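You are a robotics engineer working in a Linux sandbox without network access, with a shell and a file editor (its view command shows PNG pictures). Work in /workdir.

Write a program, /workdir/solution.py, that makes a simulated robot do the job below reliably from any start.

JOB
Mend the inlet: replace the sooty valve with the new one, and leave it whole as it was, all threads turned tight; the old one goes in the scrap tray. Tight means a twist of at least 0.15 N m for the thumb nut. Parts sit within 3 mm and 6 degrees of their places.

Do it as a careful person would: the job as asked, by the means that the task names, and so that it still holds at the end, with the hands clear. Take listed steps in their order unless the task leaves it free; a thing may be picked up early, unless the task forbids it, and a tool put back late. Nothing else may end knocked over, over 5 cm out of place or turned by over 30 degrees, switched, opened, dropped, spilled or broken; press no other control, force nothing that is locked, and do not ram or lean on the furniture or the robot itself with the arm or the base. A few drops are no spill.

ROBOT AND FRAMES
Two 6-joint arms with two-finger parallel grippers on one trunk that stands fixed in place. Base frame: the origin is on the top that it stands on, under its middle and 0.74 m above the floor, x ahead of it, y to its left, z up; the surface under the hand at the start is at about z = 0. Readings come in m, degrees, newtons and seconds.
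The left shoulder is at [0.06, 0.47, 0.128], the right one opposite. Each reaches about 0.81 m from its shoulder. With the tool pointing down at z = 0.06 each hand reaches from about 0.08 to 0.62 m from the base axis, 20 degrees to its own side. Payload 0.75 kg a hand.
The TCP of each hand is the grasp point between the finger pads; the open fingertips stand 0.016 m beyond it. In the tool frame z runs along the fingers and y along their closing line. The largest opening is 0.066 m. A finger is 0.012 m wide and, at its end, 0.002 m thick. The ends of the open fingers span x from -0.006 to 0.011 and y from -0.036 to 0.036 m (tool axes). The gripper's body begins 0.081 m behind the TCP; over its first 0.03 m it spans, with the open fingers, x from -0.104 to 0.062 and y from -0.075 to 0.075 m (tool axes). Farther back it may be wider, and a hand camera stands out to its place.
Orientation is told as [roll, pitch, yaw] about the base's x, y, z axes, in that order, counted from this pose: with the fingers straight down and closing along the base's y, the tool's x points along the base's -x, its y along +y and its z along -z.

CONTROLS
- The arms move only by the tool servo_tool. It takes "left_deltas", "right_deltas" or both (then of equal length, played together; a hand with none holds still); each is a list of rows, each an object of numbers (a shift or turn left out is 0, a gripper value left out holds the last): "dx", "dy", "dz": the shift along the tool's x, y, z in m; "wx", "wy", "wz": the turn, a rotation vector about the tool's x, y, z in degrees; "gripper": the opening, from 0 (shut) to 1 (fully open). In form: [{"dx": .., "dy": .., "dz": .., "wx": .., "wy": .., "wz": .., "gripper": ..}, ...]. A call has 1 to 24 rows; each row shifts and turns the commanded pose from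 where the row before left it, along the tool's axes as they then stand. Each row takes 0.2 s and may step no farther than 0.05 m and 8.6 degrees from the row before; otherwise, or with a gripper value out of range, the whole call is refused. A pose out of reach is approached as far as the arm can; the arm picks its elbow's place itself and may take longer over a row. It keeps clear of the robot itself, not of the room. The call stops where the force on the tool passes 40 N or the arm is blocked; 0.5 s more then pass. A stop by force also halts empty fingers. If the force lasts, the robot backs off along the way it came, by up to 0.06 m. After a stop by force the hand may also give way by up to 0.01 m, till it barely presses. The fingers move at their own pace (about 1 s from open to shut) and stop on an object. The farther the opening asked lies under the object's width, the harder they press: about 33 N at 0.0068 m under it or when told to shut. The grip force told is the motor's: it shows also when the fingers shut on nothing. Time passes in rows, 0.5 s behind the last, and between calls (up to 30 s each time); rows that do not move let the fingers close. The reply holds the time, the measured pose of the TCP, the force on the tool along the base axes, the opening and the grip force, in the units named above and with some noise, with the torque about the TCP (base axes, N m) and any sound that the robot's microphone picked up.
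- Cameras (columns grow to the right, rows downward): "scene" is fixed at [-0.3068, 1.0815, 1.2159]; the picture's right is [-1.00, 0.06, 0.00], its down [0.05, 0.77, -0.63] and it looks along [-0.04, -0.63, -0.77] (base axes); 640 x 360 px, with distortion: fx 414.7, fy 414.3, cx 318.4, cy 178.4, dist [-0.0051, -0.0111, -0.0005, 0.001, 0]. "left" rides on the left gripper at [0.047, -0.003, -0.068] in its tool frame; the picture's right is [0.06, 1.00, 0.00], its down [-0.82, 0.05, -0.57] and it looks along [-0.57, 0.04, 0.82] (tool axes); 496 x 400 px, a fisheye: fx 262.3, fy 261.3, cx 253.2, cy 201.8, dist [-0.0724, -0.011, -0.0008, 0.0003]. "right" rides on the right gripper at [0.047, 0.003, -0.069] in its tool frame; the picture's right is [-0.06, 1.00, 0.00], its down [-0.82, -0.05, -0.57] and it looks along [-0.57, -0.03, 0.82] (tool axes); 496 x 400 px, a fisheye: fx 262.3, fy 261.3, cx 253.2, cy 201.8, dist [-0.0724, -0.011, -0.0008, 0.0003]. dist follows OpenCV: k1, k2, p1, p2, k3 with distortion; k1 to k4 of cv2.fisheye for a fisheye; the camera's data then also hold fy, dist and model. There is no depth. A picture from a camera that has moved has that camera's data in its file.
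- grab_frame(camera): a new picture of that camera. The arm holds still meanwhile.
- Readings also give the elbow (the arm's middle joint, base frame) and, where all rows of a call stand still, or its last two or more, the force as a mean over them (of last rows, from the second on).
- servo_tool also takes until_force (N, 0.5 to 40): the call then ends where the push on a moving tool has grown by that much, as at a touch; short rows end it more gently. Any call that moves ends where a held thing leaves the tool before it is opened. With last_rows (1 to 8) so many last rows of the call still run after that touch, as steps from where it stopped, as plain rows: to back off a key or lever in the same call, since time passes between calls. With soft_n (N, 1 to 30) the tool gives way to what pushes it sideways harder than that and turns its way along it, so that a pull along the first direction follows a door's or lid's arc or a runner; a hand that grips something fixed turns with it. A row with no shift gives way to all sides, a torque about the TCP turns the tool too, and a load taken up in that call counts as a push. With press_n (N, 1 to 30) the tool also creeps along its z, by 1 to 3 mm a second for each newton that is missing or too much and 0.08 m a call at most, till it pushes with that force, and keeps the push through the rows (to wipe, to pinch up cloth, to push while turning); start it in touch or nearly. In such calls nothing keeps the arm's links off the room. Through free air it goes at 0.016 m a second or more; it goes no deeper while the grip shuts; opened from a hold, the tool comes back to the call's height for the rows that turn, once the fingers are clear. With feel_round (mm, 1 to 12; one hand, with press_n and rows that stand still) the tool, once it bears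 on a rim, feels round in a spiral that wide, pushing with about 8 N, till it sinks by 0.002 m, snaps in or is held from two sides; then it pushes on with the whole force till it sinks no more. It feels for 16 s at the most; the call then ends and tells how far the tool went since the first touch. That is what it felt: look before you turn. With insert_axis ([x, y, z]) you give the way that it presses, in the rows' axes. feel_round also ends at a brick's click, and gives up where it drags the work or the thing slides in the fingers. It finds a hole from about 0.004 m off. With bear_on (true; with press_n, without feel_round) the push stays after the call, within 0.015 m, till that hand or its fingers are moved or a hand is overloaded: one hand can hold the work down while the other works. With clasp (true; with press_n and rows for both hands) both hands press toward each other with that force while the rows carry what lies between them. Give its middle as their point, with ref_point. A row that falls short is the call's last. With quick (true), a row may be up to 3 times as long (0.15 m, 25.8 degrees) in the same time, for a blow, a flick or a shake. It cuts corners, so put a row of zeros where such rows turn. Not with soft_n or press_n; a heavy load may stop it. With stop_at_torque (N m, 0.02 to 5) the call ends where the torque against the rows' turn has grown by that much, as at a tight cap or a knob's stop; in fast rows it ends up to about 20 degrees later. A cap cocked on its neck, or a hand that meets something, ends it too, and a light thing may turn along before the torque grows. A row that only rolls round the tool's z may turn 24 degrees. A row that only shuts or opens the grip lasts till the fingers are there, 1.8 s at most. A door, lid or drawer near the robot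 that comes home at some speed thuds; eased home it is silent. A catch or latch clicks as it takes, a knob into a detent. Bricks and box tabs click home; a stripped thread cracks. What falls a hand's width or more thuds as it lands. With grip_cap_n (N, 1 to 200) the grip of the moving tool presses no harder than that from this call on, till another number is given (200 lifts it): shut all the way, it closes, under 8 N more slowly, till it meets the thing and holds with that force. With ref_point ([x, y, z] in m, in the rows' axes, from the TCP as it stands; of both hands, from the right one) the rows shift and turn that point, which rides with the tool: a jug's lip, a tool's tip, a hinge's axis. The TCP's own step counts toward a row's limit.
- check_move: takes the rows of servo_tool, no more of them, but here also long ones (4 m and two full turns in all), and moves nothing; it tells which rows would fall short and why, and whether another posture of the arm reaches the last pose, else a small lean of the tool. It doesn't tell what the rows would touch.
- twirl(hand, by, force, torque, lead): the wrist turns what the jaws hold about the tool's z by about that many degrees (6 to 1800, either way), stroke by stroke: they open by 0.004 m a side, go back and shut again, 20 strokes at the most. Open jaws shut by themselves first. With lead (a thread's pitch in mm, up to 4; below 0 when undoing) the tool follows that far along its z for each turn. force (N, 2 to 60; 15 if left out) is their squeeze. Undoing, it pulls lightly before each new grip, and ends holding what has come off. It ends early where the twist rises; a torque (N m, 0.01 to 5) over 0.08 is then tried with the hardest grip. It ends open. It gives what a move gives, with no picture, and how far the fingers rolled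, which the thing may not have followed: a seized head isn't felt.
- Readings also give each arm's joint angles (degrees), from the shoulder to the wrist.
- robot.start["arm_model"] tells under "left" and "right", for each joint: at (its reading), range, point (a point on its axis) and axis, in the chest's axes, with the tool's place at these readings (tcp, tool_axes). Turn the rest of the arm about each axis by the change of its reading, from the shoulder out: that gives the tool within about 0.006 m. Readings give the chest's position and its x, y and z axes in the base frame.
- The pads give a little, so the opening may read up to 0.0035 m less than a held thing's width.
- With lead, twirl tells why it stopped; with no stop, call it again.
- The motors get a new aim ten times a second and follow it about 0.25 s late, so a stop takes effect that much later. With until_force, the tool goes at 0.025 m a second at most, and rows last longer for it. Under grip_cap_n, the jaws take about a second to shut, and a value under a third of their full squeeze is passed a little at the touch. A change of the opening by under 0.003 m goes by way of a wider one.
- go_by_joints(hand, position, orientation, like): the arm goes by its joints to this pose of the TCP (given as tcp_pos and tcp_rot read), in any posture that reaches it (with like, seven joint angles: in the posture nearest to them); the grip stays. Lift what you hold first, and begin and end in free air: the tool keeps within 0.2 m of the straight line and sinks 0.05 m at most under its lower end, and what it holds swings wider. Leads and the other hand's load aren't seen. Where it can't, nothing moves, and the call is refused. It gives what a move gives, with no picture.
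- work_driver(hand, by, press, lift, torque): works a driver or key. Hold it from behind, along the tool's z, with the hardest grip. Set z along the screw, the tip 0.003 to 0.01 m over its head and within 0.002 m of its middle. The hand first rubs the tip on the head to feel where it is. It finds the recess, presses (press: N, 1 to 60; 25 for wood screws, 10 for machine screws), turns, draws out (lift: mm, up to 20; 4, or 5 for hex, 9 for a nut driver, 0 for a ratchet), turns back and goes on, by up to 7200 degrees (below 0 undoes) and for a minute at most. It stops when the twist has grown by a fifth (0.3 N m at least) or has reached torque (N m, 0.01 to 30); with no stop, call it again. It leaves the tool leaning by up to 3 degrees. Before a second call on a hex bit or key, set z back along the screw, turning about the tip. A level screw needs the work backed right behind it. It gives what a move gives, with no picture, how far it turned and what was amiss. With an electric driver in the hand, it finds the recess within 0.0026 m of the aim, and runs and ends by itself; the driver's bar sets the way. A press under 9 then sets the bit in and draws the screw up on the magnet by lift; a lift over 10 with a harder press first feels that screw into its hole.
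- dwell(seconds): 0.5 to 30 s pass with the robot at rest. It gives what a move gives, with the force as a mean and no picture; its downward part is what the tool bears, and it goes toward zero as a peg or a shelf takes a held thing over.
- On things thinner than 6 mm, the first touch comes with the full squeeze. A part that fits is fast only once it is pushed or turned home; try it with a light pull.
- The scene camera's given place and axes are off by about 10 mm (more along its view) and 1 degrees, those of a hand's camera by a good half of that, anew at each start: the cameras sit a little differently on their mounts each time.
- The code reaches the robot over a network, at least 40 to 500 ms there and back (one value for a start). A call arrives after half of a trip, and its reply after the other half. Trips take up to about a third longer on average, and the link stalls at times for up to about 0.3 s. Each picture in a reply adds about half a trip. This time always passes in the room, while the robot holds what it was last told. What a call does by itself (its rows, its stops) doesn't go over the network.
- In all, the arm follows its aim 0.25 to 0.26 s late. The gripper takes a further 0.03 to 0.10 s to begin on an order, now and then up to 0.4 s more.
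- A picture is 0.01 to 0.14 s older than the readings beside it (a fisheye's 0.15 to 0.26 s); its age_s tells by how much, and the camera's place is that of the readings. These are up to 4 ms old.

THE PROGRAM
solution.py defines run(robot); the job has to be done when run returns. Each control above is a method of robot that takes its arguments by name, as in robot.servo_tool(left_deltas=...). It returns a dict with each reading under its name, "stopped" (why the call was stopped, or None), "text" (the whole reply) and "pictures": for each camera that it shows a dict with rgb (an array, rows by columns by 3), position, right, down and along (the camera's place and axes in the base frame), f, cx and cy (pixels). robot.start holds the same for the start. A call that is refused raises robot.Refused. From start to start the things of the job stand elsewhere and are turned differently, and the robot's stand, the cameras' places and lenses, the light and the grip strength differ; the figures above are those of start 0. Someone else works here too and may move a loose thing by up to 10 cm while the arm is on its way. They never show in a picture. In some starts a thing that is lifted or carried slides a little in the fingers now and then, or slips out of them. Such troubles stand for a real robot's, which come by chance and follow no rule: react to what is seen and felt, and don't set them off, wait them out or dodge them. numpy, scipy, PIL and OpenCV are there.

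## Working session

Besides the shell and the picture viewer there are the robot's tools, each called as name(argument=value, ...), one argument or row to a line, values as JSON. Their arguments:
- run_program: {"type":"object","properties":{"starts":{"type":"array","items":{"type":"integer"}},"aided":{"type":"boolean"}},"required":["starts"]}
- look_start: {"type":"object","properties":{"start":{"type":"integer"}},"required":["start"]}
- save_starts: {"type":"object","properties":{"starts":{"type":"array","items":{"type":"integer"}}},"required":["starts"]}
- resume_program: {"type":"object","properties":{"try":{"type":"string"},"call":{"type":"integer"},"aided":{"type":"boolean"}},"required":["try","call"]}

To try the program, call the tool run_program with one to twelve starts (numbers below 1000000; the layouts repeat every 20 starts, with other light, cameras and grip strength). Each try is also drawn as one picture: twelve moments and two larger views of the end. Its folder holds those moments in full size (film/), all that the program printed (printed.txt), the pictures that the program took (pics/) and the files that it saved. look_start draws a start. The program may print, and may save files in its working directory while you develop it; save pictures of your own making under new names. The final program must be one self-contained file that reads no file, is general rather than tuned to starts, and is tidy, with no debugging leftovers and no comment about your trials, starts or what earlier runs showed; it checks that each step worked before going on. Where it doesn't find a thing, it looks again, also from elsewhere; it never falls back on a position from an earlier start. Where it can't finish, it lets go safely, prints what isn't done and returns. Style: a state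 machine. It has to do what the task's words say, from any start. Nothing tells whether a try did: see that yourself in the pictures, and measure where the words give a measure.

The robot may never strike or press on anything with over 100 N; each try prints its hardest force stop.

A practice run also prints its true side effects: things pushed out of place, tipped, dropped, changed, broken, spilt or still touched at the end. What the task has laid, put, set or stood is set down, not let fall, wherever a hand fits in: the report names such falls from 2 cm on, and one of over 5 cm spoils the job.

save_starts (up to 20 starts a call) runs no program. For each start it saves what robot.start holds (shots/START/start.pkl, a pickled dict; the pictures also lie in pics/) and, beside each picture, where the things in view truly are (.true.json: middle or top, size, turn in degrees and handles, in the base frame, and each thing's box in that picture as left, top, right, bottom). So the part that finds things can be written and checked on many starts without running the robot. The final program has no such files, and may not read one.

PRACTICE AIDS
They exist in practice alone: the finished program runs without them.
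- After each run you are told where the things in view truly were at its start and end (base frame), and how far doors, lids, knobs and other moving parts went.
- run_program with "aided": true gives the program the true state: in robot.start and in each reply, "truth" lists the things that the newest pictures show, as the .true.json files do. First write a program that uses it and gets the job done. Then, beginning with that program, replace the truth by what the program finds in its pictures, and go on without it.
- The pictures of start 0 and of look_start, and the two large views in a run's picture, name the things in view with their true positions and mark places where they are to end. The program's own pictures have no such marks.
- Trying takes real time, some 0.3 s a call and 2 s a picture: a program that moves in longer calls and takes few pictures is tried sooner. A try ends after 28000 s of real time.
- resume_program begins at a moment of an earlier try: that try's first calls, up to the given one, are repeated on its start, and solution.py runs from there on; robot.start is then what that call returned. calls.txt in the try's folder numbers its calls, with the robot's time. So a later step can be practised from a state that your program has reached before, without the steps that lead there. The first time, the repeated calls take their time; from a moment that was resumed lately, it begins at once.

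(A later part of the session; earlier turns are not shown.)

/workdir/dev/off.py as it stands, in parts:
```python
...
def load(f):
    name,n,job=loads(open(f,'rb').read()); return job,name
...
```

run_program(
  starts=[13,14,15,16,17,18,19,20,22,23,26,30],
  aided=true,
)

```text
start 13: the program ran to its end; ended at 1612 s after 674 calls; force stops 0; side effects: none; picture: runs/021_start13/film.png
truly, at the start (base frame, m): new valve middle [0.154, 0.174, 0.012], turned 137.0 degrees; inlet manifold middle [0.295, 0.02, 0.13], turned -90.0 degrees; thumb nut middle [0.31, 0.058, 0.135], turned -90.0 degrees; thumb nut middle [0.31, -0.018, 0.135], turned -90.0 degrees; sooty valve middle [0.31, 0.02, 0.094], turned -90.0 degrees; scrap tray top [0.26, -0.155, 0.016], turned -90.0 degrees; inlet housing middle [0.31, 0.02, 0.07], turned -90.0 degrees; scrap tray middle [0.26, -0.155, 0.027], turned -90.0 degrees; reed valve board middle [0.31, 0.02, 0.021], turned -90.0 degrees; reed valve leaflet middle [0.545, 0.015, 0.133], turned -90.0 degrees
truly, at the end (base frame, m): new valve middle [0.31, 0.021, 0.094], turned -90.0 degrees; inlet manifold middle [0.296, 0.021, 0.13], turned -90.0 degrees; thumb nut middle [0.31, 0.058, 0.135], turned 144.0 degrees; thumb nut middle [0.31, -0.018, 0.135], turned 1.0 degrees; sooty valve middle [0.262, -0.152, 0.033], turned -89.0 degrees; scrap tray top [0.26, -0.154, 0.016], turned -90.0 degrees; workshop manual middle [0.555, -0.38, 0.009], turned -84.0 degrees; mug middle [0.6, -0.55, 0.048], turned -130.0 degrees; scrap tray middle [0.26, -0.154, 0.027], turned -90.0 degrees
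start_nut: dropped the thumb nut
start_nut: the thumb nut is not seen in the other hand
start_nut: the fingers did not close on the thumb nut as they should
recover: there is no place for the thumb nut
recover: there is no place for the thumb nut
recover: there is no place for the thumb nut
recover: there is no place for the thumb nut
recover: there is no place for the thumb nut
Done: the new valve is in, both nuts are tight and the sooty valve lies in the scrap tray.
calls 674 pics 127 cpu 182

start 14: the program ran to its end; ended at 1416 s after 651 calls; force stops 0; side effects: none; picture: runs/021_start14/film.png
truly, at the start (base frame, m): new valve middle [0.204, 0.168, 0.029], turned 119.0 degrees; inlet manifold middle [0.296, -0.03, 0.13], turned -90.0 degrees; thumb nut middle [0.31, 0.008, 0.135], turned -90.0 degrees; thumb nut middle [0.31, -0.068, 0.135], turned -90.0 degrees; sooty valve middle [0.31, -0.03, 0.094], turned -90.0 degrees; scrap tray top [0.26, -0.205, 0.016], turned -90.0 degrees; inlet housing middle [0.31, -0.03, 0.07], turned -90.0 degrees; scrap tray middle [0.26, -0.205, 0.027], turned -90.0 degrees; reed valve board middle [0.31, -0.03, 0.021], turned -90.0 degrees; reed valve leaflet middle [0.57, 0.095, 0.133], turned -90.0 degrees
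truly, at the end (base frame, m): new valve middle [0.312, -0.029, 0.094], turned -90.0 degrees; inlet manifold middle [0.297, -0.029, 0.13], turned -90.0 degrees; thumb nut middle [0.311, -0.068, 0.135], turned 77.0 degrees; thumb nut middle [0.311, 0.008, 0.135], turned 50.0 degrees; sooty valve middle [0.26, -0.202, 0.033], turned -89.0 degrees; scrap tray top [0.258, -0.206, 0.016], turned -89.0 degrees; scrap tray middle [0.258, -0.206, 0.027], turned -89.0 degrees; workshop manual middle [0.555, -0.43, 0.009], turned -84.0 degrees; mug middle [0.6, -0.6, 0.048], turned -130.0 degrees
unscrew: dropped the thumb nut
lift_manifold: dropped the manifold
scrap_old: dropped the sooty valve
fit_valve: the left arm was stopped: stopped in row 7 (left hand): the held thing left the tool; the commanded pose is now the measured one
Done: the new valve is in, both nuts are tight and the sooty valve lies in the scrap tray.
calls 651 pics 127 cpu 128

start 15: the program ran to its end; ended at 541 s after 173 calls; force stops 0; side effects: rv nut on the floor; picture: runs/021_start15/film.png
truly, at the start (base frame, m): new valve middle [0.223, 0.206, 0.024], turned -142.0 degrees; inlet manifold middle [0.246, -0.03, 0.13], turned -90.0 degrees; thumb nut middle [0.26, 0.008, 0.135], turned -90.0 degrees; thumb nut middle [0.26, -0.068, 0.135], turned -90.0 degrees; sooty valve middle [0.26, -0.03, 0.094], turned -90.0 degrees; scrap tray top [0.21, -0.205, 0.016], turned -90.0 degrees; inlet housing middle [0.26, -0.03, 0.07], turned -90.0 degrees; scrap tray middle [0.21, -0.205, 0.027], turned -90.0 degrees; reed valve board middle [0.26, -0.03, 0.021], turned -90.0 degrees; reed valve leaflet middle [0.507, 0.008, 0.133], turned -91.0 degrees; workshop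 manual middle [0.505, -0.43, 0.009], turned -84.0 degrees
truly, at the end (base frame, m): new valve middle [0.223, 0.206, 0.024], turned -142.0 degrees; inlet manifold middle [0.245, -0.03, 0.13], turned -90.0 degrees; thumb nut middle [0.26, -0.068, 0.135], turned -90.0 degrees; sooty valve middle [0.26, -0.03, 0.095], turned -90.0 degrees; scrap tray top [0.21, -0.205, 0.016], turned -90.0 degrees; workshop manual middle [0.505, -0.43, 0.009], turned -84.0 degrees; mug middle [0.55, -0.6, 0.048], turned -130.0 degrees; scrap tray middle [0.21, -0.205, 0.027], turned -90.0 degrees
unscrew: dropped the thumb nut
search: the thumb nut is nowhere to be seen
Not finished: the sooty valve is not in the scrap tray; the new valve is not fitted; the nuts have not both been tightened
calls 173 pics 46 cpu 83

start 16: the program ran to its end; ended at 1089 s after 405 calls; force stops 0; side effects: none; picture: runs/021_start16/film.png
truly, at the start (base frame, m): new valve middle [0.087, 0.05, 0.012], turned 100.0 degrees; inlet manifold middle [0.245, 0.02, 0.13], turned -90.0 degrees; thumb nut middle [0.26, 0.058, 0.135], turned -90.0 degrees; thumb nut middle [0.26, -0.018, 0.135], turned -90.0 degrees; sooty valve middle [0.26, 0.02, 0.094], turned -90.0 degrees; scrap tray top [0.21, -0.155, 0.016], turned -90.0 degrees; inlet housing middle [0.26, 0.02, 0.07], turned -90.0 degrees; scrap tray middle [0.21, -0.155, 0.027], turned -90.0 degrees; reed valve board middle [0.26, 0.02, 0.021], turned -90.0 degrees; reed valve leaflet middle [0.504, 0.045, 0.133], turned -91.0 degrees
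truly, at the end (base frame, m): new valve middle [0.261, 0.019, 0.095], turned -90.0 degrees; inlet manifold middle [0.245, 0.02, 0.13], turned -90.0 degrees; thumb nut middle [-0.135, 0.155, 0.009], turned 145.0 degrees; thumb nut middle [0.33, -0.138, 0.03], turned -15.0 degrees; sooty valve middle [0.213, -0.152, 0.033], turned -90.0 degrees; scrap tray top [0.21, -0.155, 0.016], turned -90.0 degrees; workshop manual middle [0.505, -0.38, 0.009], turned -84.0 degrees; mug middle [0.55, -0.55, 0.048], turned -130.0 degrees; scrap tray middle [0.21, -0.155, 0.027], turned -90.0 degrees
unscrew: dropped the thumb nut
start_nut: dropped the thumb nut
search: the thumb nut is nowhere to be seen
Not finished: the nuts have not both been tightened
calls 405 pics 98 cpu 215

start 17: the program ran to its end; ended at 1022 s after 455 calls; force stops 0; side effects: none; picture: runs/021_start17/film.png
truly, at the start (base frame, m): new valve middle [0.142, 0.086, 0.029], turned -85.0 degrees; inlet manifold middle [0.245, -0.03, 0.13], turned -90.0 degrees; thumb nut middle [0.26, 0.008, 0.135], turned -90.0 degrees; thumb nut middle [0.26, -0.068, 0.135], turned -90.0 degrees; sooty valve middle [0.26, -0.03, 0.094], turned -90.0 degrees; scrap tray top [0.21, -0.205, 0.016], turned -90.0 degrees; inlet housing middle [0.26, -0.03, 0.07], turned -90.0 degrees; scrap tray middle [0.21, -0.205, 0.027], turned -90.0 degrees; reed valve leaflet middle [0.506, -0.061, 0.133], turned -92.0 degrees; reed valve board middle [0.26, -0.03, 0.021], turned -90.0 degrees; workshop manual middle [0.505, -0.43, 0.009], turned -84.0 degrees
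truly, at the end (base frame, m): new valve middle [0.261, -0.03, 0.094], turned -90.0 degrees; inlet manifold middle [0.246, -0.029, 0.13], turned -90.0 degrees; thumb nut middle [0.261, 0.008, 0.135], turned 36.0 degrees; thumb nut middle [0.26, -0.068, 0.135], turned 53.0 degrees; sooty valve middle [0.212, -0.202, 0.033], turned -90.0 degrees; scrap tray top [0.21, -0.205, 0.016], turned -90.0 degrees; workshop manual middle [0.505, -0.43, 0.009], turned -84.0 degrees; scrap tray middle [0.21, -0.205, 0.027], turned -90.0 degrees; mug middle [0.55, -0.6, 0.048], turned -130.0 degrees
fit_valve: dropped the new valve
Done: the new valve is in, both nuts are tight and the sooty valve lies in the scrap tray.
calls 455 pics 79 cpu 66

start 18: the program ran to its end; ended at 1440 s after 602 calls; force stops 0; side effects: none; picture: runs/021_start18/film.png
truly, at the start (base frame, m): new valve middle [0.216, 0.131, 0.029], turned -177.0 degrees; inlet manifold middle [0.245, 0.02, 0.13], turned -90.0 degrees; thumb nut middle [0.26, 0.058, 0.135], turned -90.0 degrees; thumb nut middle [0.26, -0.018, 0.135], turned -90.0 degrees; sooty valve middle [0.26, 0.02, 0.094], turned -90.0 degrees; scrap tray top [0.21, -0.155, 0.016], turned -90.0 degrees; inlet housing middle [0.26, 0.02, 0.07], turned -90.0 degrees; scrap tray middle [0.21, -0.155, 0.027], turned -90.0 degrees; reed valve board middle [0.26, 0.02, 0.021], turned -90.0 degrees; reed valve leaflet middle [0.507, -0.008, 0.133], turned -89.0 degrees
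truly, at the end (base frame, m): new valve middle [0.26, 0.018, 0.094], turned 90.0 degrees; inlet manifold middle [0.246, 0.018, 0.13], turned -90.0 degrees; thumb nut middle [0.261, 0.057, 0.135], turned 108.0 degrees; thumb nut middle [0.261, -0.019, 0.135], turned 22.0 degrees; sooty valve middle [0.212, -0.153, 0.033], turned -90.0 degrees; scrap tray top [0.21, -0.156, 0.016], turned -90.0 degrees; workshop manual middle [0.505, -0.38, 0.009], turned -84.0 degrees; mug middle [0.55, -0.55, 0.048], turned -130.0 degrees; scrap tray middle [0.21, -0.156, 0.027], turned -90.0 degrees
lift_manifold: dropped the manifold
fit_valve: dropped the new valve
fit_manifold: the manifold is not where it was
fit_manifold: the manifold is not where it was
fit_manifold: the manifold is not seen in the other hand
Done: the new valve is in, both nuts are tight and the sooty valve lies in the scrap tray.
calls 602 pics 111 cpu 191

start 19: the program ran to its end; ended at 642 s after 262 calls; force stops 0; side effects: none; picture: runs/021_start19/film.png
truly, at the start (base frame, m): new valve middle [0.135, 0.214, 0.021], turned -97.0 degrees; inlet manifold middle [0.245, 0.02, 0.13], turned -90.0 degrees; thumb nut middle [0.26, 0.058, 0.135], turned -90.0 degrees; thumb nut middle [0.26, -0.018, 0.135], turned -90.0 degrees; sooty valve middle [0.26, 0.02, 0.094], turned -90.0 degrees; scrap tray top [0.21, -0.155, 0.016], turned -90.0 degrees; inlet housing middle [0.26, 0.02, 0.07], turned -90.0 degrees; scrap tray middle [0.21, -0.155, 0.027], turned -90.0 degrees; reed valve board middle [0.26, 0.02, 0.021], turned -90.0 degrees; reed valve leaflet middle [0.513, 0.024, 0.133], turned -88.0 degrees
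truly, at the end (base frame, m): new valve middle [0.135, 0.214, 0.021], turned -97.0 degrees; inlet manifold middle [0.324, -0.072, 0.035], turned -99.0 degrees; thumb nut middle [0.354, -0.131, 0.021], turned -59.0 degrees; sooty valve middle [0.26, 0.021, 0.095], turned -91.0 degrees; scrap tray top [0.21, -0.155, 0.016], turned -90.0 degrees; workshop manual middle [0.505, -0.38, 0.009], turned -84.0 degrees; mug middle [0.55, -0.55, 0.048], turned -130.0 degrees; scrap tray middle [0.21, -0.155, 0.027], turned -90.0 degrees
lift_manifold: dropped the manifold
lift_manifold: the fingers did not close on the manifold as they should
lift_manifold: the fingers did not close on the manifold as they should
lift_manifold: the fingers did not close on the manifold as they should
lift_manifold: the manifold is not where it was
lift_manifold: the fingers did not close on the manifold as they should
Not finished: the sooty valve is not in the scrap tray; the new valve is not fitted; the nuts have not both been tightened
calls 262 pics 48 cpu 45

start 20: the program ran to its end; ended at 1355 s after 418 calls; force stops 0; side effects: none; picture: runs/021_start20/film.png
truly, at the start (base frame, m): new valve middle [0.248, 0.078, 0.03], turned -173.0 degrees; inlet manifold middle [0.246, -0.08, 0.13], turned -90.0 degrees; thumb nut middle [0.26, -0.042, 0.135], turned -90.0 degrees; thumb nut middle [0.26, -0.118, 0.135], turned -90.0 degrees; sooty valve middle [0.26, -0.08, 0.094], turned -90.0 degrees; scrap tray top [0.21, -0.255, 0.016], turned -90.0 degrees; scrap tray middle [0.21, -0.255, 0.027], turned -90.0 degrees; inlet housing middle [0.26, -0.08, 0.07], turned -90.0 degrees; reed valve board middle [0.26, -0.08, 0.021], turned -90.0 degrees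; reed valve leaflet middle [0.517, -0.046, 0.133], turned -91.0 degrees; workshop manual middle [0.505, -0.48, 0.009], turned -84.0 degrees
truly, at the end (base frame, m): new valve middle [0.26, -0.08, 0.095], turned 90.0 degrees; inlet manifold middle [0.393, -0.115, 0.028], turned 130.0 degrees; thumb nut middle [0.049, -0.132, 0.009], turned 82.0 degrees; thumb nut middle [0.097, -0.201, 0.018], turned -41.0 degrees; sooty valve middle [0.213, -0.254, 0.033], turned -90.0 degrees; scrap tray top [0.21, -0.255, 0.016], turned -90.0 degrees; workshop manual middle [0.505, -0.48, 0.009], turned -84.0 degrees; scrap tray middle [0.21, -0.255, 0.027], turned -90.0 degrees; mug middle [0.55, -0.65, 0.048], turned -130.0 degrees
unscrew: dropped the thumb nut
fit_manifold: dropped the manifold
fit_manifold: the manifold is not where it was
search: the manifold is nowhere to be seen
Not finished: the manifold is not on its seat; the nuts have not both been tightened
calls 418 pics 100 cpu 299

start 22: the program ran to its end; ended at 1693 s after 666 calls; force stops 0; side effects: none; picture: runs/021_start22/film.png
truly, at the start (base frame, m): new valve middle [0.082, 0.172, 0.021], turned 110.0 degrees; inlet manifold middle [0.195, -0.03, 0.13], turned -90.0 degrees; thumb nut middle [0.21, 0.008, 0.135], turned -90.0 degrees; thumb nut middle [0.21, -0.068, 0.135], turned -90.0 degrees; sooty valve middle [0.21, -0.03, 0.094], turned -90.0 degrees; scrap tray top [0.16, -0.205, 0.016], turned -90.0 degrees; inlet housing middle [0.21, -0.03, 0.07], turned -90.0 degrees; reed valve leaflet middle [0.452, -0.079, 0.133], turned -89.0 degrees; reed valve board middle [0.21, -0.03, 0.021], turned -90.0 degrees; scrap tray middle [0.16, -0.205, 0.027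], turned -90.0 degrees; workshop manual middle [0.455, -0.43, 0.009], turned -84.0 degrees
truly, at the end (base frame, m): new valve middle [0.209, -0.029, 0.094], turned 90.0 degrees; inlet manifold middle [0.195, -0.029, 0.13], turned -90.0 degrees; thumb nut middle [0.21, 0.009, 0.135], turned -130.0 degrees; thumb nut middle [0.21, -0.067, 0.135], turned 26.0 degrees; sooty valve middle [0.164, -0.199, 0.028], turned -105.0 degrees; scrap tray top [0.163, -0.199, 0.016], turned -91.0 degrees; workshop manual middle [0.455, -0.43, 0.009], turned -84.0 degrees; mug middle [0.5, -0.6, 0.048], turned -130.0 degrees; scrap tray middle [0.163, -0.199, 0.027], turned -91.0 degrees
unscrew: dropped the thumb nut
scrap_old: dropped the sooty valve
fit_valve: dropped the new valve
start_nut: the right arm finds no clear way
recover: the right arm finds no clear way
Done: the new valve is in, both nuts are tight and the sooty valve lies in the scrap tray.
calls 666 pics 118 cpu 237

start 23: the program ran to its end; ended at 1196 s after 549 calls; force stops 0; side effects: rv old was dropped, not set down; picture: runs/021_start23/film.png
truly, at the start (base frame, m): new valve middle [0.215, 0.238, 0.024], turned 43.0 degrees; inlet manifold middle [0.295, 0.02, 0.13], turned -90.0 degrees; thumb nut middle [0.31, 0.058, 0.135], turned -90.0 degrees; thumb nut middle [0.31, -0.018, 0.135], turned -90.0 degrees; sooty valve middle [0.31, 0.02, 0.094], turned -90.0 degrees; scrap tray top [0.26, -0.155, 0.016], turned -90.0 degrees; inlet housing middle [0.31, 0.02, 0.07], turned -90.0 degrees; scrap tray middle [0.26, -0.155, 0.027], turned -90.0 degrees; reed valve board middle [0.31, 0.02, 0.021], turned -90.0 degrees; reed valve leaflet middle [0.567, 0.043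, 0.133], turned -91.0 degrees
truly, at the end (base frame, m): new valve middle [0.31, 0.02, 0.094], turned -90.0 degrees; inlet manifold middle [0.297, 0.019, 0.13], turned -90.0 degrees; thumb nut middle [0.311, 0.057, 0.135], turned 40.0 degrees; thumb nut middle [0.31, -0.019, 0.135], turned 52.0 degrees; sooty valve middle [0.262, -0.153, 0.033], turned -90.0 degrees; scrap tray top [0.261, -0.155, 0.016], turned -90.0 degrees; workshop manual middle [0.555, -0.38, 0.009], turned -84.0 degrees; mug middle [0.6, -0.55, 0.048], turned -130.0 degrees; scrap tray middle [0.261, -0.155, 0.027], turned -90.0 degrees
scrap_old: dropped the sooty valve
fit_valve: dropped the new valve
Done: the new valve is in, both nuts are tight and the sooty valve lies in the scrap tray.
calls 549 pics 98 cpu 100

start 26: the program ran to its end; ended at 1051 s after 405 calls; force stops 0; side effects: none; picture: runs/021_start26/film.png
truly, at the start (base frame, m): new valve middle [0.246, 0.077, 0.029], turned 74.0 degrees; inlet manifold middle [0.345, 0.02, 0.13], turned -90.0 degrees; thumb nut middle [0.36, 0.058, 0.135], turned -90.0 degrees; thumb nut middle [0.36, -0.018, 0.135], turned -90.0 degrees; sooty valve middle [0.36, 0.02, 0.094], turned -90.0 degrees; scrap tray top [0.31, -0.155, 0.016], turned -90.0 degrees; inlet housing middle [0.36, 0.02, 0.07], turned -90.0 degrees; scrap tray middle [0.31, -0.155, 0.027], turned -90.0 degrees; reed valve board middle [0.36, 0.02, 0.021], turned -90.0 degrees; reed valve leaflet middle [0.608, -0.001, 0.133], turned -94.0 degrees
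truly, at the end (base frame, m): new valve middle [0.361, 0.02, 0.095], turned 90.0 degrees; inlet manifold middle [0.346, 0.021, 0.13], turned -90.0 degrees; thumb nut middle [0.208, 0.394, 0.018], turned 35.0 degrees; thumb nut middle [0.198, -0.136, 0.018], turned -63.0 degrees; sooty valve middle [0.312, -0.15, 0.033], turned -90.0 degrees; scrap tray top [0.31, -0.155, 0.016], turned -90.0 degrees; scrap tray middle [0.31, -0.155, 0.027], turned -90.0 degrees; workshop manual middle [0.605, -0.38, 0.009], turned -84.0 degrees; mug middle [0.65, -0.55, 0.048], turned -130.0 degrees
fit_valve: the left arm was stopped: stopped in row 9 (left hand): the held thing left the tool; the commanded pose is now the measured one
fit_manifold: dropped the manifold
start_nut: dropped the thumb nut
search: the thumb nut is nowhere to be seen
Not finished: the nuts have not both been tightened
calls 405 pics 98 cpu 200

start 30: the program ran to its end; ended at 1373 s after 604 calls; force stops 0; side effects: none; picture: runs/021_start30/film.png
truly, at the start (base frame, m): new valve middle [0.38, 0.165, 0.024], turned 30.0 degrees; inlet manifold middle [0.345, 0.02, 0.13], turned -90.0 degrees; thumb nut middle [0.36, 0.058, 0.135], turned -90.0 degrees; thumb nut middle [0.36, -0.018, 0.135], turned -90.0 degrees; sooty valve middle [0.36, 0.02, 0.094], turned -90.0 degrees; scrap tray top [0.31, -0.155, 0.016], turned -90.0 degrees; inlet housing middle [0.36, 0.02, 0.07], turned -90.0 degrees; scrap tray middle [0.31, -0.155, 0.027], turned -90.0 degrees; reed valve board middle [0.36, 0.02, 0.021], turned -90.0 degrees; reed valve leaflet middle [0.614, 0.015, 0.133], turned -89.0 degrees
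truly, at the end (base frame, m): new valve middle [0.361, 0.021, 0.094], turned -91.0 degrees; inlet manifold middle [0.346, 0.021, 0.13], turned -91.0 degrees; thumb nut middle [0.361, 0.058, 0.135], turned 118.0 degrees; thumb nut middle [0.36, -0.018, 0.135], turned 24.0 degrees; sooty valve middle [0.306, -0.155, 0.033], turned 88.0 degrees; scrap tray top [0.305, -0.157, 0.016], turned -91.0 degrees; scrap tray middle [0.305, -0.157, 0.027], turned -91.0 degrees; workshop manual middle [0.605, -0.38, 0.009], turned -84.0 degrees; mug middle [0.65, -0.55, 0.048], turned -130.0 degrees
scrap_old: dropped the sooty valve
scrap_old: the scrap tray is not where it was
fit_valve: dropped the new valve
Done: the new valve is in, both nuts are tight and the sooty valve lies in the scrap tray.
calls 604 pics 106 cpu 157
```

```bash
cd /workdir; cat > dev/t19.py <<'E'
import pickle,glob,sys,numpy as np,re
for d in sorted(glob.glob('/workdir/runs/%s*'%sys.argv[1])):
    L=pickle.load(open(d+'/log.pkl','rb')); h=None
    for n,name,k,c in L['calls']:
        for t in c.get('truth',[]):
            if t['name']=='inlet housing' and h is None: h=np.array(t['centre'])*(1,1,0)
    for x in L['notes']:
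        if ' DROP ' in x or 'left the tool' in x:
            n0=int(x.split()[0]); f=next((y for y in L['notes'] if int(y.split()[0])>n0 and ' found ' in y and 'True' in y),'')
            tries=sum(1 for y in L['notes'] if n0<int(y.split()[0])<=int((f or '9999').split()[0]) and ' found ' in y)
            print(d.split('start')[-1],x[:42],'->',tries,f[:80])
E
python3 dev/t19.py 021
```

```text
13 401 DROP thumb nut [66. -163. 87.] -> 2 422 found thumb nut True [55.1 -151. 18.9 31.7 79.8 0.9]
14 136 DROP thumb nut [70. -159. 69.] -> 2 157 found thumb nut True [73.1 -159.9 17.4 -47.8 -65.6 -8.5]
14 168 DROP manifold [31. -48. 145.] -> 1 187 found manifold True [55.5 -89.2 17. 11.2 11.6 -91.]
14 198 DROP sooty valve [0. -1. 189.] -> 1 216 found sooty valve True [-0.3 -1.1 129.8 -2.2 0. 1.6]
14 250 TROUBLE the left arm was stopped: stop -> 1 266 found new valve True [-193.7 68.9 15.6 -7.4 -50.1 -19.4]
15 65 DROP thumb nut [-56. -10. 221.] -> 31 
16 65 DROP thumb nut [-120. 155. 160.] -> 2 85 found thumb nut True [-231.9 209.6 7.4 8.5 82.8 41.3]
16 301 DROP thumb nut [-103. 205. 172.] -> 33 
17 192 DROP new valve [-76. 36. 151.] -> 1 210 found new valve True [-76.5 37.1 39.1 1.5 -0.4 3.1]
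18 148 DROP manifold [50. 167. 137.] -> 1 166 found manifold True [61.6 167.2 46.4 -0.3 -175.9 0.9]
18 217 DROP new valve [-6. -39. 161.] -> 1 236 found new valve True [-158.1 -52.4 16.2 -71.3 -6.4 -150.]
19 145 DROP manifold [45. -109. 149.] -> 1 164 found manifold True [-0.4 1.1 111. 0. 0. 0.1]
20 61 DROP thumb nut [-122. -50. 132.] -> 2 83 found thumb nut True [-230.8 -54.7 7.7 41.7 74.6 51.8]
20 247 DROP manifold [33. -64. 156.] -> 13 304 found manifold True [-263.6 138.2 48.4 70.9 -90.7 115.5]
22 143 DROP thumb nut [72. -162. 158.] -> 2 165 found thumb nut True [72.2 -212.5 49.8 -142.1 109.7 0.2]
22 194 DROP sooty valve [-14. -71. 175.] -> 1 213 found sooty valve True [-46.9 -149.7 34. 19.6 -50.3 40.9]
22 265 DROP new valve [-26. 104. 134.] -> 1 284 found new valve True [-0.6 151.7 28.4 -55.4 22. 124.7]
23 176 DROP sooty valve [-33. -161. 174.] -> 1 195 found sooty valve True [-34.4 -163.6 43.6 1.7 1.6 0.5]
23 228 DROP new valve [-102. 15. 128.] -> 1 246 found new valve True [-91.6 72.1 33.7 -49.4 -33.2 -133.3]
26 191 TROUBLE the left arm was stopped: stop -> 1 208 found new valve True [-114.9 61.1 38.2 0.7 0.3 -15.5]
26 247 DROP manifold [17. 371. 127.] -> 1 265 found manifold True [70.3 375.8 -0.7 0.4 -0.7 -8.8]
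26 301 DROP thumb nut [-142. 149. 129.] -> 33 
30 171 DROP sooty valve [-6. -111. 203.] -> 1 190 found sooty valve True [-26.2 -218.5 40.5 -3.8 -21.9 -23.]
30 312 DROP new valve [16. 146. 119.] -> 1 331 found new valve True [-3.3 131.5 29.6 1.6 -52.3 3.8]
```

```bash
cd /workdir && cat > dev/t20.py <<'E'
import pickle,glob,sys,numpy as np,re
for d in sorted(glob.glob('/workdir/runs/0[12]*')):
    try: L=pickle.load(open(d+'/log.pkl','rb'))
    except Exception: continue
    C=L['calls']
    for i,(n,name,k,c) in enumerate(C):
        if c.get('stopped') and 'left the tool' in str(c['stopped']):
            a='left' if 'left_deltas' in k else 'right'
            j=max(j for j in range(i) if C[j][2].get('grip_cap_n') in (30,35) and a+'_deltas' in C[j][2])
            print(d[-11:],n,'t',c['time'],'since grip %.1f'%(c['time']-C[j][3]['time']),'moved',(1000*(np.array(c[a+'_tcp_pos'])-C[j][3][a+'_tcp_pos'])).round(),'z',c[a+'_tcp_pos'][2],c['stopped'][:20],len(k[a+'_deltas']))
E
python3 dev/t20.py; for s in 15 16 26; do grep -E " (found|DROP) " runs/021_start$s/notes.txt | tail -2; done;  grep -E "look" runs/021_start26/notes.txt | awk '$1>315' | sed 's/corr.*at//' | tr '\n' ' '
```

```text
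/012_start2 77 t 197.9 since grip 23.2 moved [ -30. -248.    1.] z 0.1554 stopped in row 13 (r 24
/017_start8 191 t 447.6 since grip 5.7 moved [-1. -1. 80.] z 0.1328 stopped in row 8 (le 24
021_start14 250 t 585.5 since grip 11.9 moved [  95. -212.  152.] z 0.2044 stopped in row 7 (le 13
021_start26 191 t 437.7 since grip 2.3 moved [-1.  2. 22.] z 0.069 stopped in row 9 (le 9
166 found thumb nut False [-56.5 -11.3 200. -0.9 0.3 111.8]
168 found thumb nut False [-56.5 -11.3 200. -0.9 0.3 111.8]
398 found thumb nut False [-104.4 221.2 156.3 46.9 12.6 -18.6]
401 found thumb nut False [-104.4 221.2 156.3 46.9 12.6 -18.6]
399 found thumb nut False [-142.8 148.5 107.9 0.2 1.2 54.4]
401 found thumb nut False [-142.8 148.5 107.9 0.2 1.2 54.4]
317 look l 129/147  [2 60 197] 319 look l 77/93  [-202 251 233] 322 look l 0/0  [-181 327 134] 325 look l 0/0  [-124 431 130] 327 look l 62/63  [-44 207 229] 330 look l 72/87  [-218 279 232] 332 look l 69/83  [-217 98 225] 334 look l 23/32  [-260 419 231] 336 look l 94/110  [-83 259 136] 338 look l 110/132  [-82 204 141] 340 look l 59/67  [10 180 143] 343 look l 51/52  [4 177 144] 346 look l 35/35  [-29 239 231] 348 look l 119/128  [11 99 228] 350 look l 41/44  [-45 359 230] 353 look r 71/87  [-218 -281 228] 355 look r 24/25  [-28 -237 225] 357 look r 94/119  [-130 -221 145] 359 look r 139/169  [-62 -144 141] 361 look r 17/25  [-90 -277 143] 363 look r 16/17  [-41 -242 140] 365 look r 34/49  [-160 -474 231] 367 look r 0/0  [-29 -415 225] 371 look l 58/59  [-60 239 228] 375 look r 43/43  [-159 -115 226] 379 look l 0/1  [-102 459 231] 381 look l 74/92  [129 282 222] 385 look r 122/135  [15 -100 226] 388 look l 41/57  [71 476 224] 390 look l 36/38  [5 232 144] 394 look r 57/59  [-60 -239 227] 396 look r 73/92  [128 -280 228] 399 look r 3/3  [-218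 -262 231] 401 look r 0/0  [12 -261 225] 
```

```bash
cd /workdir && python3 dev/show.py 021_start26 319 322 325 334 350 379 -c 3 -s 1.1 -m 40 && awk '$1>=319 && $1<=325' runs/021_start26/notes.txt | cut -c1-130 | head -30
```

```text
319 look l 77/93 corr [-0.9 0.9 -0.8 0.1 0.1 -0.1] slid [0. 0. -0.1] at [-202 251 233]
319 found thumb nut False [-142.8 148.5 107.9 0.2 1.2 54.4]
319 == search
322 look l 0/0 corr [0. 0. 0. 0. 0. 0.] slid [0. 0. 0.] at [-181 327 134]
322 found thumb nut False [-142.8 148.5 107.9 0.2 1.2 54.4]
322 == search
325 look l 0/0 corr [0. 0. 0. 0. 0. 0.] slid [0. 0. 0.] at [-124 431 130]
325 found thumb nut False [-142.8 148.5 107.9 0.2 1.2 54.4]
325 == search
```

View /workdir/tmp/m.png

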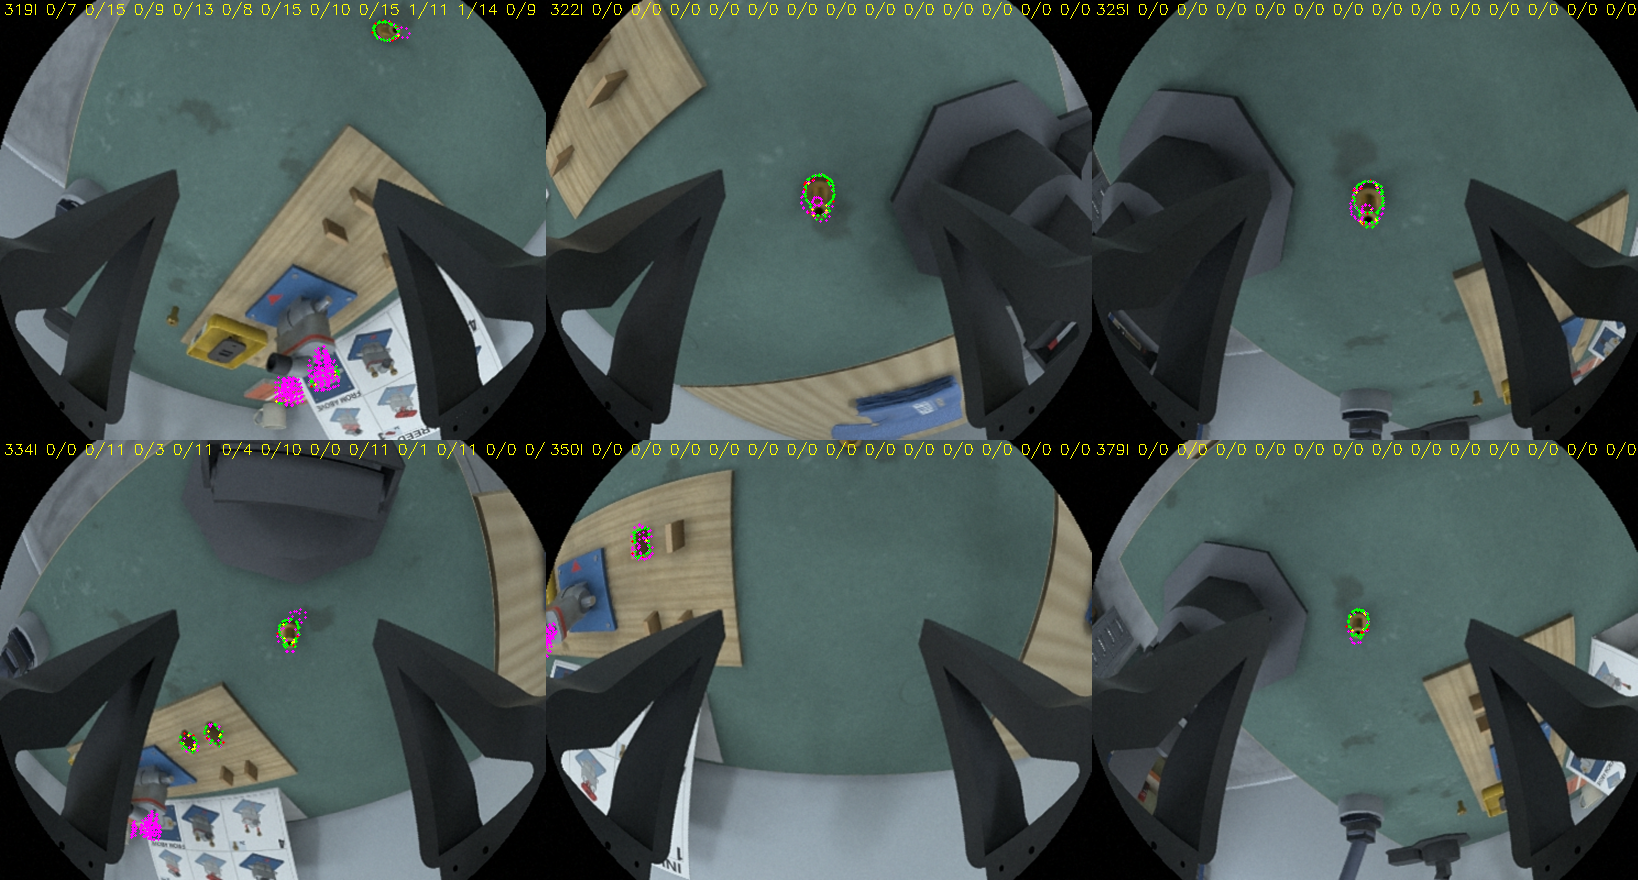

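```bash
cd /workdir && awk '$1>=145 && $1<=190' runs/021_start19/notes.txt | cut -c1-120 | head -34; echo; awk '$1>=176 && $1<=226' runs/021_start23/notes.txt | grep -v " look " | cut -c1-120 | head -24; python3 dev/show.py 021_start19 164 -c 1 -s 1.3 -m 3 -o tmp/a.png;  python3 dev/show.py 021_start20 265-304 -c 4 -s 0.9 -m 6
```

```text
145 DROP manifold [45. -109. 149.]
147 TROUBLE dropped the manifold
147 == recover
152 == survey
154 look r 141/151 corr [-0.2 -0.7 -0.5 -0.1 0.1 0.3] slid [0. 0.1 0.2] at [10 -59 235]
156 look r 101/113 corr [-0.1 -0.3 -0.2 0. 0.1 -0.1] slid [0. 0. 0.] at [-1 -58 196]
159 look l 134/151 corr [-0.7 -0.5 0.3 0.1 0. -0.1] slid [0. 0.2 0.] at [11 58 238]
161 look l 115/130 corr [-0.3 0.6 -0.3 0.2 0.1 0.1] slid [-0.1 0.1 0.] at [0 62 198]
161 == search
164 look r 53/62 corr [-0.1 -1.1 -0.3 -0.1 0.1 0.] slid [0. 0. 0.] at [-12 -210 226]
164 fit manifold 20/28 moved [-1. -1. -2.6 -2.8 1.9 -0.8] tilt 3
164 fit manifold 20/28 moved [-1. -1. -2.6 -2.8 1.9 -0.8] tilt 3
164 found manifold True [-0.4 1.1 111. 0. 0. 0.1]
164 == lift_manifold
164 plan manifold left g60 [-0. 1. 111.] to [-66. 330. 0.] cpu 0.2
167 look l 78/157 77/156 77/156 corr [0.1 -0.1 6.8 -0.8 -0.6 0.] slid [0.1 -0.1 -0.1] at [3 3 178]
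174 close 0.0 0.026
175 TROUBLE the fingers did not close on the manifold as they should
175 == recover
179 == survey
181 look r 90/167 95/166 corr [0.4 -0.3 5.1 0.7 -0.1 0.3] slid [-0.1 -0.1 0.] at [11 -60 238]
183 look r 91/176 93/176 96/176 corr [-0.3 -1. -0.6 -0.1 0.1 -0.1] slid [0. 0. 0.] at [0 -59 197]
186 look l 85/171 90/170 94/171 corr [1.9 -0.8 -6.2 0.6 0.6 0.] slid [-0.1 0. 0.1] at [11 61 228]
188 look l 98/150 corr [-0.4 0.5 -0.1 0.2 0.1 0.] slid [0. 0. 0.] at [0 61 198]
188 == lift_manifold
188 plan manifold right g57 [-0. 1. 111.] to [-196. -280. 0.] cpu 0.2

176 DROP sooty valve [-33. -161. 174.]
178 TROUBLE dropped the sooty valve
178 == recover
183 == survey
192 == search
195 fit sooty valve 32/35 moved [-7.9 -13.4 22.4 2.7 -4.8 0.3] tilt 174
195 fit sooty valve 35/42 moved [-4.1 -3.7 9.8 3. 17.4 1.8] tilt 34
195 fit sooty valve 32/41 moved [-3.6 -6.4 13. -0.7 8.4 -0.1] tilt 153
195 fit sooty valve 40/42 moved [-2. -2.5 5.3 1.7 1.6 0.5] tilt 2
195 fit sooty valve 34/42 moved [-1.3 0.1 2.3 2. 3.9 0.9] tilt 21
195 fit sooty valve 22/24 moved [-0.1 0.8 1.6 -4.5 2.7 1.8] tilt 54
195 found sooty valve True [-34.4 -163.6 43.6 1.7 1.6 0.5]
195 == scrap_old
195 plan sooty valve right g57 [-34. -164. 44.] to [-51. -174. 39.] cpu 2.8
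197 fit sooty valve 101/101 moved [1.2 0.2 -2. -1.6 -1.8 -0.4] tilt 0
201 close 0.0456 0.046
204 fit sooty valve 125/126 moved [0. -0.8 0.3 -0.3 0.7 -0.2] tilt 1
204 hold 0.0451 [0.9 -0.2 0. -0.7 0.2 0.2]
206 fit sooty valve 126/126 moved [0. 0. -0.1 0.1 0.2 0.] tilt 1
206 hold 0.0451 [1. -0.2 0. -0.9 0.1 0.2]
206 fit scrap tray 64/73 moved [1.6 -1.4 -1. -0.1 0. -0.3] tilt 0
208 fit sooty valve 125/130 moved [0. 0. 0.1 0.1 -0.5 0.] tilt 0
208 hold 0.0451 [1. -0.1 -0.1 -0.4 0. 0.2]
212 set down sooty valve [0.9 1.7 2.9 0.2 -0.2 -0.1]
```

View /workdir/tmp/m.png

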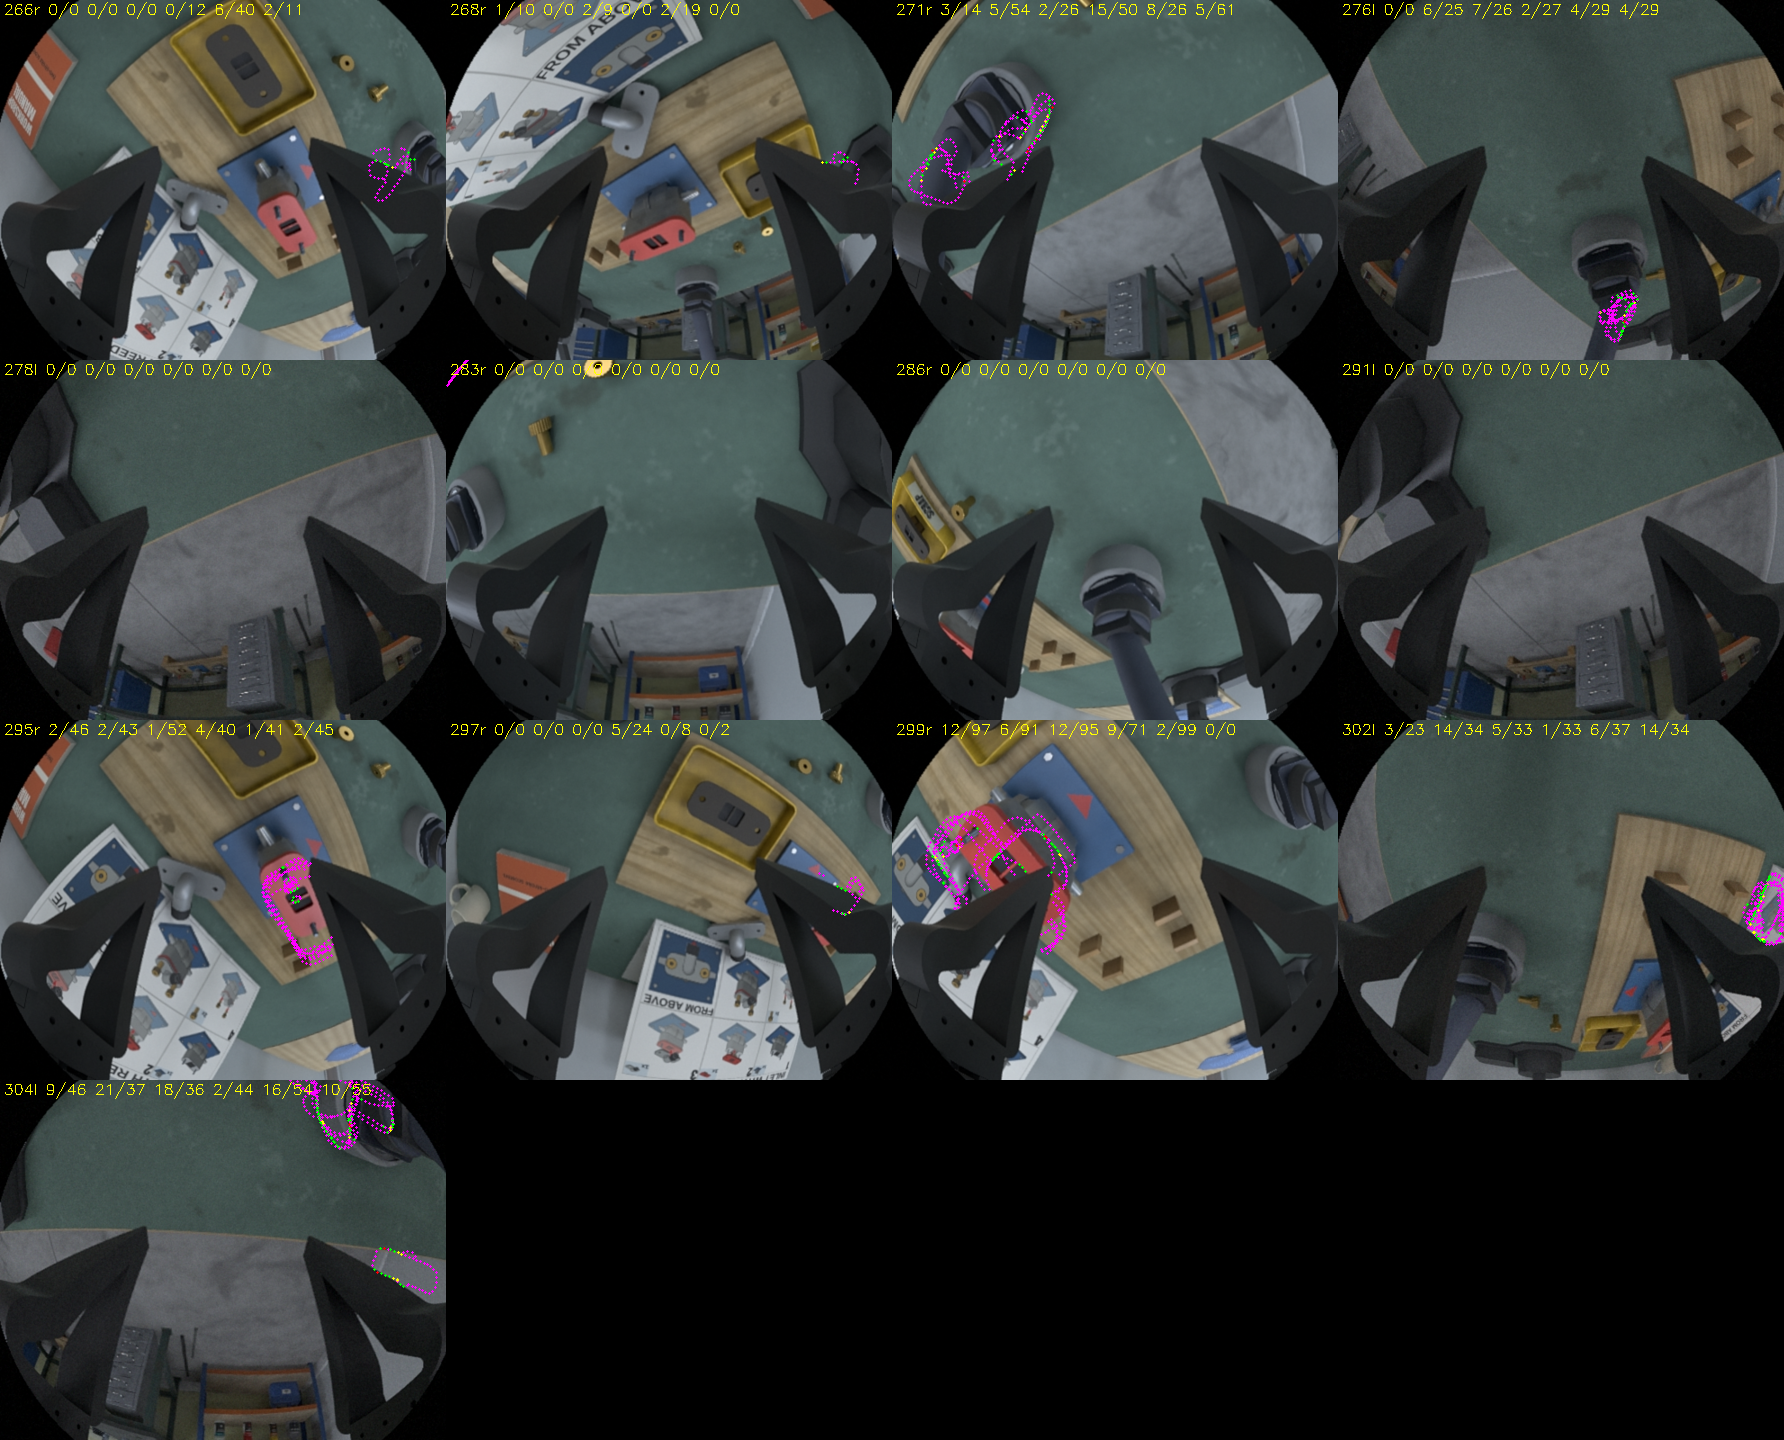

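```bash
cd /workdir && awk '$1>=422 && $1<=560' runs/021_start13/notes.txt | grep -vE " look | == surv" | cut -c1-110 | awk '!/ fit /||++n%1==0' | head -64; python3 dev/show.py 021_start13 423-470 -c 5 -s 0.72 -m 1
```

```text
422 fit thumb nut 24/26 moved [1.3 0.6 -6. -5.7 4.6 4.8] tilt 80
422 fit thumb nut 21/26 moved [2. 4.5 -4.1 -5.3 6.1 -8.8] tilt 83
422 fit thumb nut 20/26 moved [-0.9 -3.3 -5.4 -11.9 2.4 10.9] tilt 73
422 fit thumb nut 24/27 moved [2.1 7.8 0.9 -6.2 8.7 -22.1] tilt 86
422 found thumb nut True [55.1 -151. 18.9 31.7 79.8 0.9]
422 == start_nut
422 plan thumb nut right g251 [55. -151. 19.] left g6 [-123. 103. 121.] to [1. -36. 117.] cpu 9.7
424 fit thumb nut 34/44 moved [0.9 1.4 -0.3 0. -2.8 -1.4] tilt 83
424 plan thumb nut right g205 [56. -150. 19.] left g0 [-115. 184. 110.] to [1. -36. 117.] cpu 10.1
426 fit thumb nut 34/46 moved [0.2 0.2 -0.2 -1.3 -2.4 -2.1] tilt 81
426 fit thumb nut 33/46 moved [-1. -1.3 1.2 2.6 0.7 5.3] tilt 80
426 fit thumb nut 34/46 moved [1.7 3.4 1. 4.1 0.5 -8.9] tilt 80
426 fit thumb nut 40/47 moved [-3.3 -6.9 2.4 -5. -0.8 15.2] tilt 75
426 fit thumb nut 32/46 moved [2.4 8.1 1. 3.7 -0.1 -22.] tilt 79
426 fit thumb nut 17/44 moved [-2.9 -4.8 -3.5 -13.2 -3.2 8.8] tilt 66
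426 fit thumb nut 9/53 moved [-4.6 -1.2 2. 3.3 -2.5 5.6] tilt 82
430 close 0.036 0.036
433 fit thumb nut 46/55 moved [-1. -0.7 1.7 0.7 -2.2 0.2] tilt 79
433 hold 0.0356 [-0.1 0.7 -1.9 1.6 -1.5 -0.6]
437 fit thumb nut 17/18 moved [-1.4 3. -2.4 1.4 -0.2 0.7] tilt 46
437 TROUBLE the thumb nut is not seen in the other hand
437 == recover
443 fit thumb nut 43/57 moved [0.1 2. -0.8 1.3 1. 0.7] tilt 48
446 fit thumb nut 51/57 moved [-1.5 -0.9 2.9 -0.6 0.5 0.2] tilt 79
446 hold 0.0356 [0.4 1. -3.1 1.5 -2.7 -0.5]
449 set down thumb nut [0.3 1. 3. 0.5 0. 0.4]
452 fit thumb nut 44/46 moved [1.2 -0.7 -3.2 0.4 -3.2 -0.3] tilt 75
452 lies thumb nut [1.5 0.2 -0.1 0.9 -3.2 0.1]
462 == start_nut
462 plan thumb nut right g96 [-182. -200. 6.] left g9 [-114. 181. 112.] to [1. -36. 117.] cpu 8.8
466 fit thumb nut 44/47 moved [-2. 3.3 0.5 2.3 2.4 1.1] tilt 78
469 close 0.0208 0.022
472 fit thumb nut 32/49 moved [-0.2 0.1 0.3 -0.2 3.3 -0.2] tilt 81
472 fit thumb nut 30/47 moved [-0.2 0.2 0.2 0.3 3.2 -0.2] tilt 81
472 fit thumb nut 32/50 moved [-0.2 0.2 0.2 -0.2 3.3 -0.7] tilt 81
472 fit thumb nut 37/56 moved [-0.2 0.1 0.2 -0.3 3.2 0.] tilt 81
472 fit thumb nut 29/47 moved [-0.3 0.2 0.1 -0.2 3. -0.5] tilt 81
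472 fit thumb nut 38/54 moved [1.1 0. 3. 0.1 -1.3 -0.5] tilt 77
472 fit thumb nut 39/59 moved [-1.1 -0.1 4. -0.2 8.4 0.] tilt 86
472 fit thumb nut 41/60 moved [-1.3 -0.2 4.3 -0.2 9.5 0.2] tilt 87
472 fit thumb nut 37/47 moved [1.2 0. 3.1 0.2 -1.6 -0.4] tilt 76
472 fit thumb nut 31/47 moved [-0.2 0.2 0.3 0.3 3.4 -0.3] tilt 81
472 fit thumb nut 26/47 moved [-0.6 0.1 -0.6 0.2 4.9 0.] tilt 83
472 fit thumb nut 37/56 moved [-0.2 0.1 0.2 -0.3 3.2 0.] tilt 81
472 fit thumb nut 31/49 moved [-0.2 0.1 0.3 -0.3 3.3 -0.1] tilt 81
472 fit thumb nut 34/48 moved [-0.2 0.2 0.2 -0.4 3.1 -0.2] tilt 81
472 fit thumb nut 41/57 moved [1.1 0. 2.8 0.1 -1.1 -0.3] tilt 77
472 fit thumb nut 35/53 moved [-0.2 0.1 0.2 -0.3 3.2 -0.1] tilt 81
472 fit thumb nut 47/64 moved [-0.2 0.1 0.6 -0.7 3.3 -0.4] tilt 81
472 fit thumb nut 33/48 moved [-0.3 -0.2 4.2 -0.2 5.3 0.2] tilt 83
472 fit thumb nut 34/48 moved [-0.3 -0.1 3.9 0.1 4.9 0.2] tilt 83
472 fit thumb nut 31/49 moved [-0.2 0.1 0.3 0.2 3.4 -0.2] tilt 81
472 fit thumb nut 31/56 moved [-0.7 0.2 -3. -0.1 -3.9 -0.6] tilt 74
472 fit thumb nut 38/51 moved [0.4 0.2 1.6 -0.3 1.4 -0.7] tilt 79
472 fit thumb nut 30/53 moved [-0.7 0.2 -2.8 -0.2 -3.7 -0.6] tilt 74
472 hold 0.0205 [0.6 -0.1 0.3 -0.8 -3.1 0.3]
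476 fit thumb nut 32/34 moved [2.6 2.7 1.2 0. -2.2 -0.3] tilt 52
478 fit thumb nut 37/40 moved [-1. 0.7 -0.3 0.7 -0.4 -1.4] tilt 52
484 close 0.0261 0.022
485 TROUBLE the fingers did not close on the thumb nut as they should
485 == recover
491 fit thumb nut 36/53 moved [-1.4 -3.4 -1.4 -1.7 0.4 0.6] tilt 54
491 fit thumb nut 38/56 moved [-0.9 -3.8 2.4 3.1 -2. -0.1] tilt 49
491 fit thumb nut 34/53 moved [-1.8 -3.2 -1.4 -1.6 0.6 0.2] tilt 54
```

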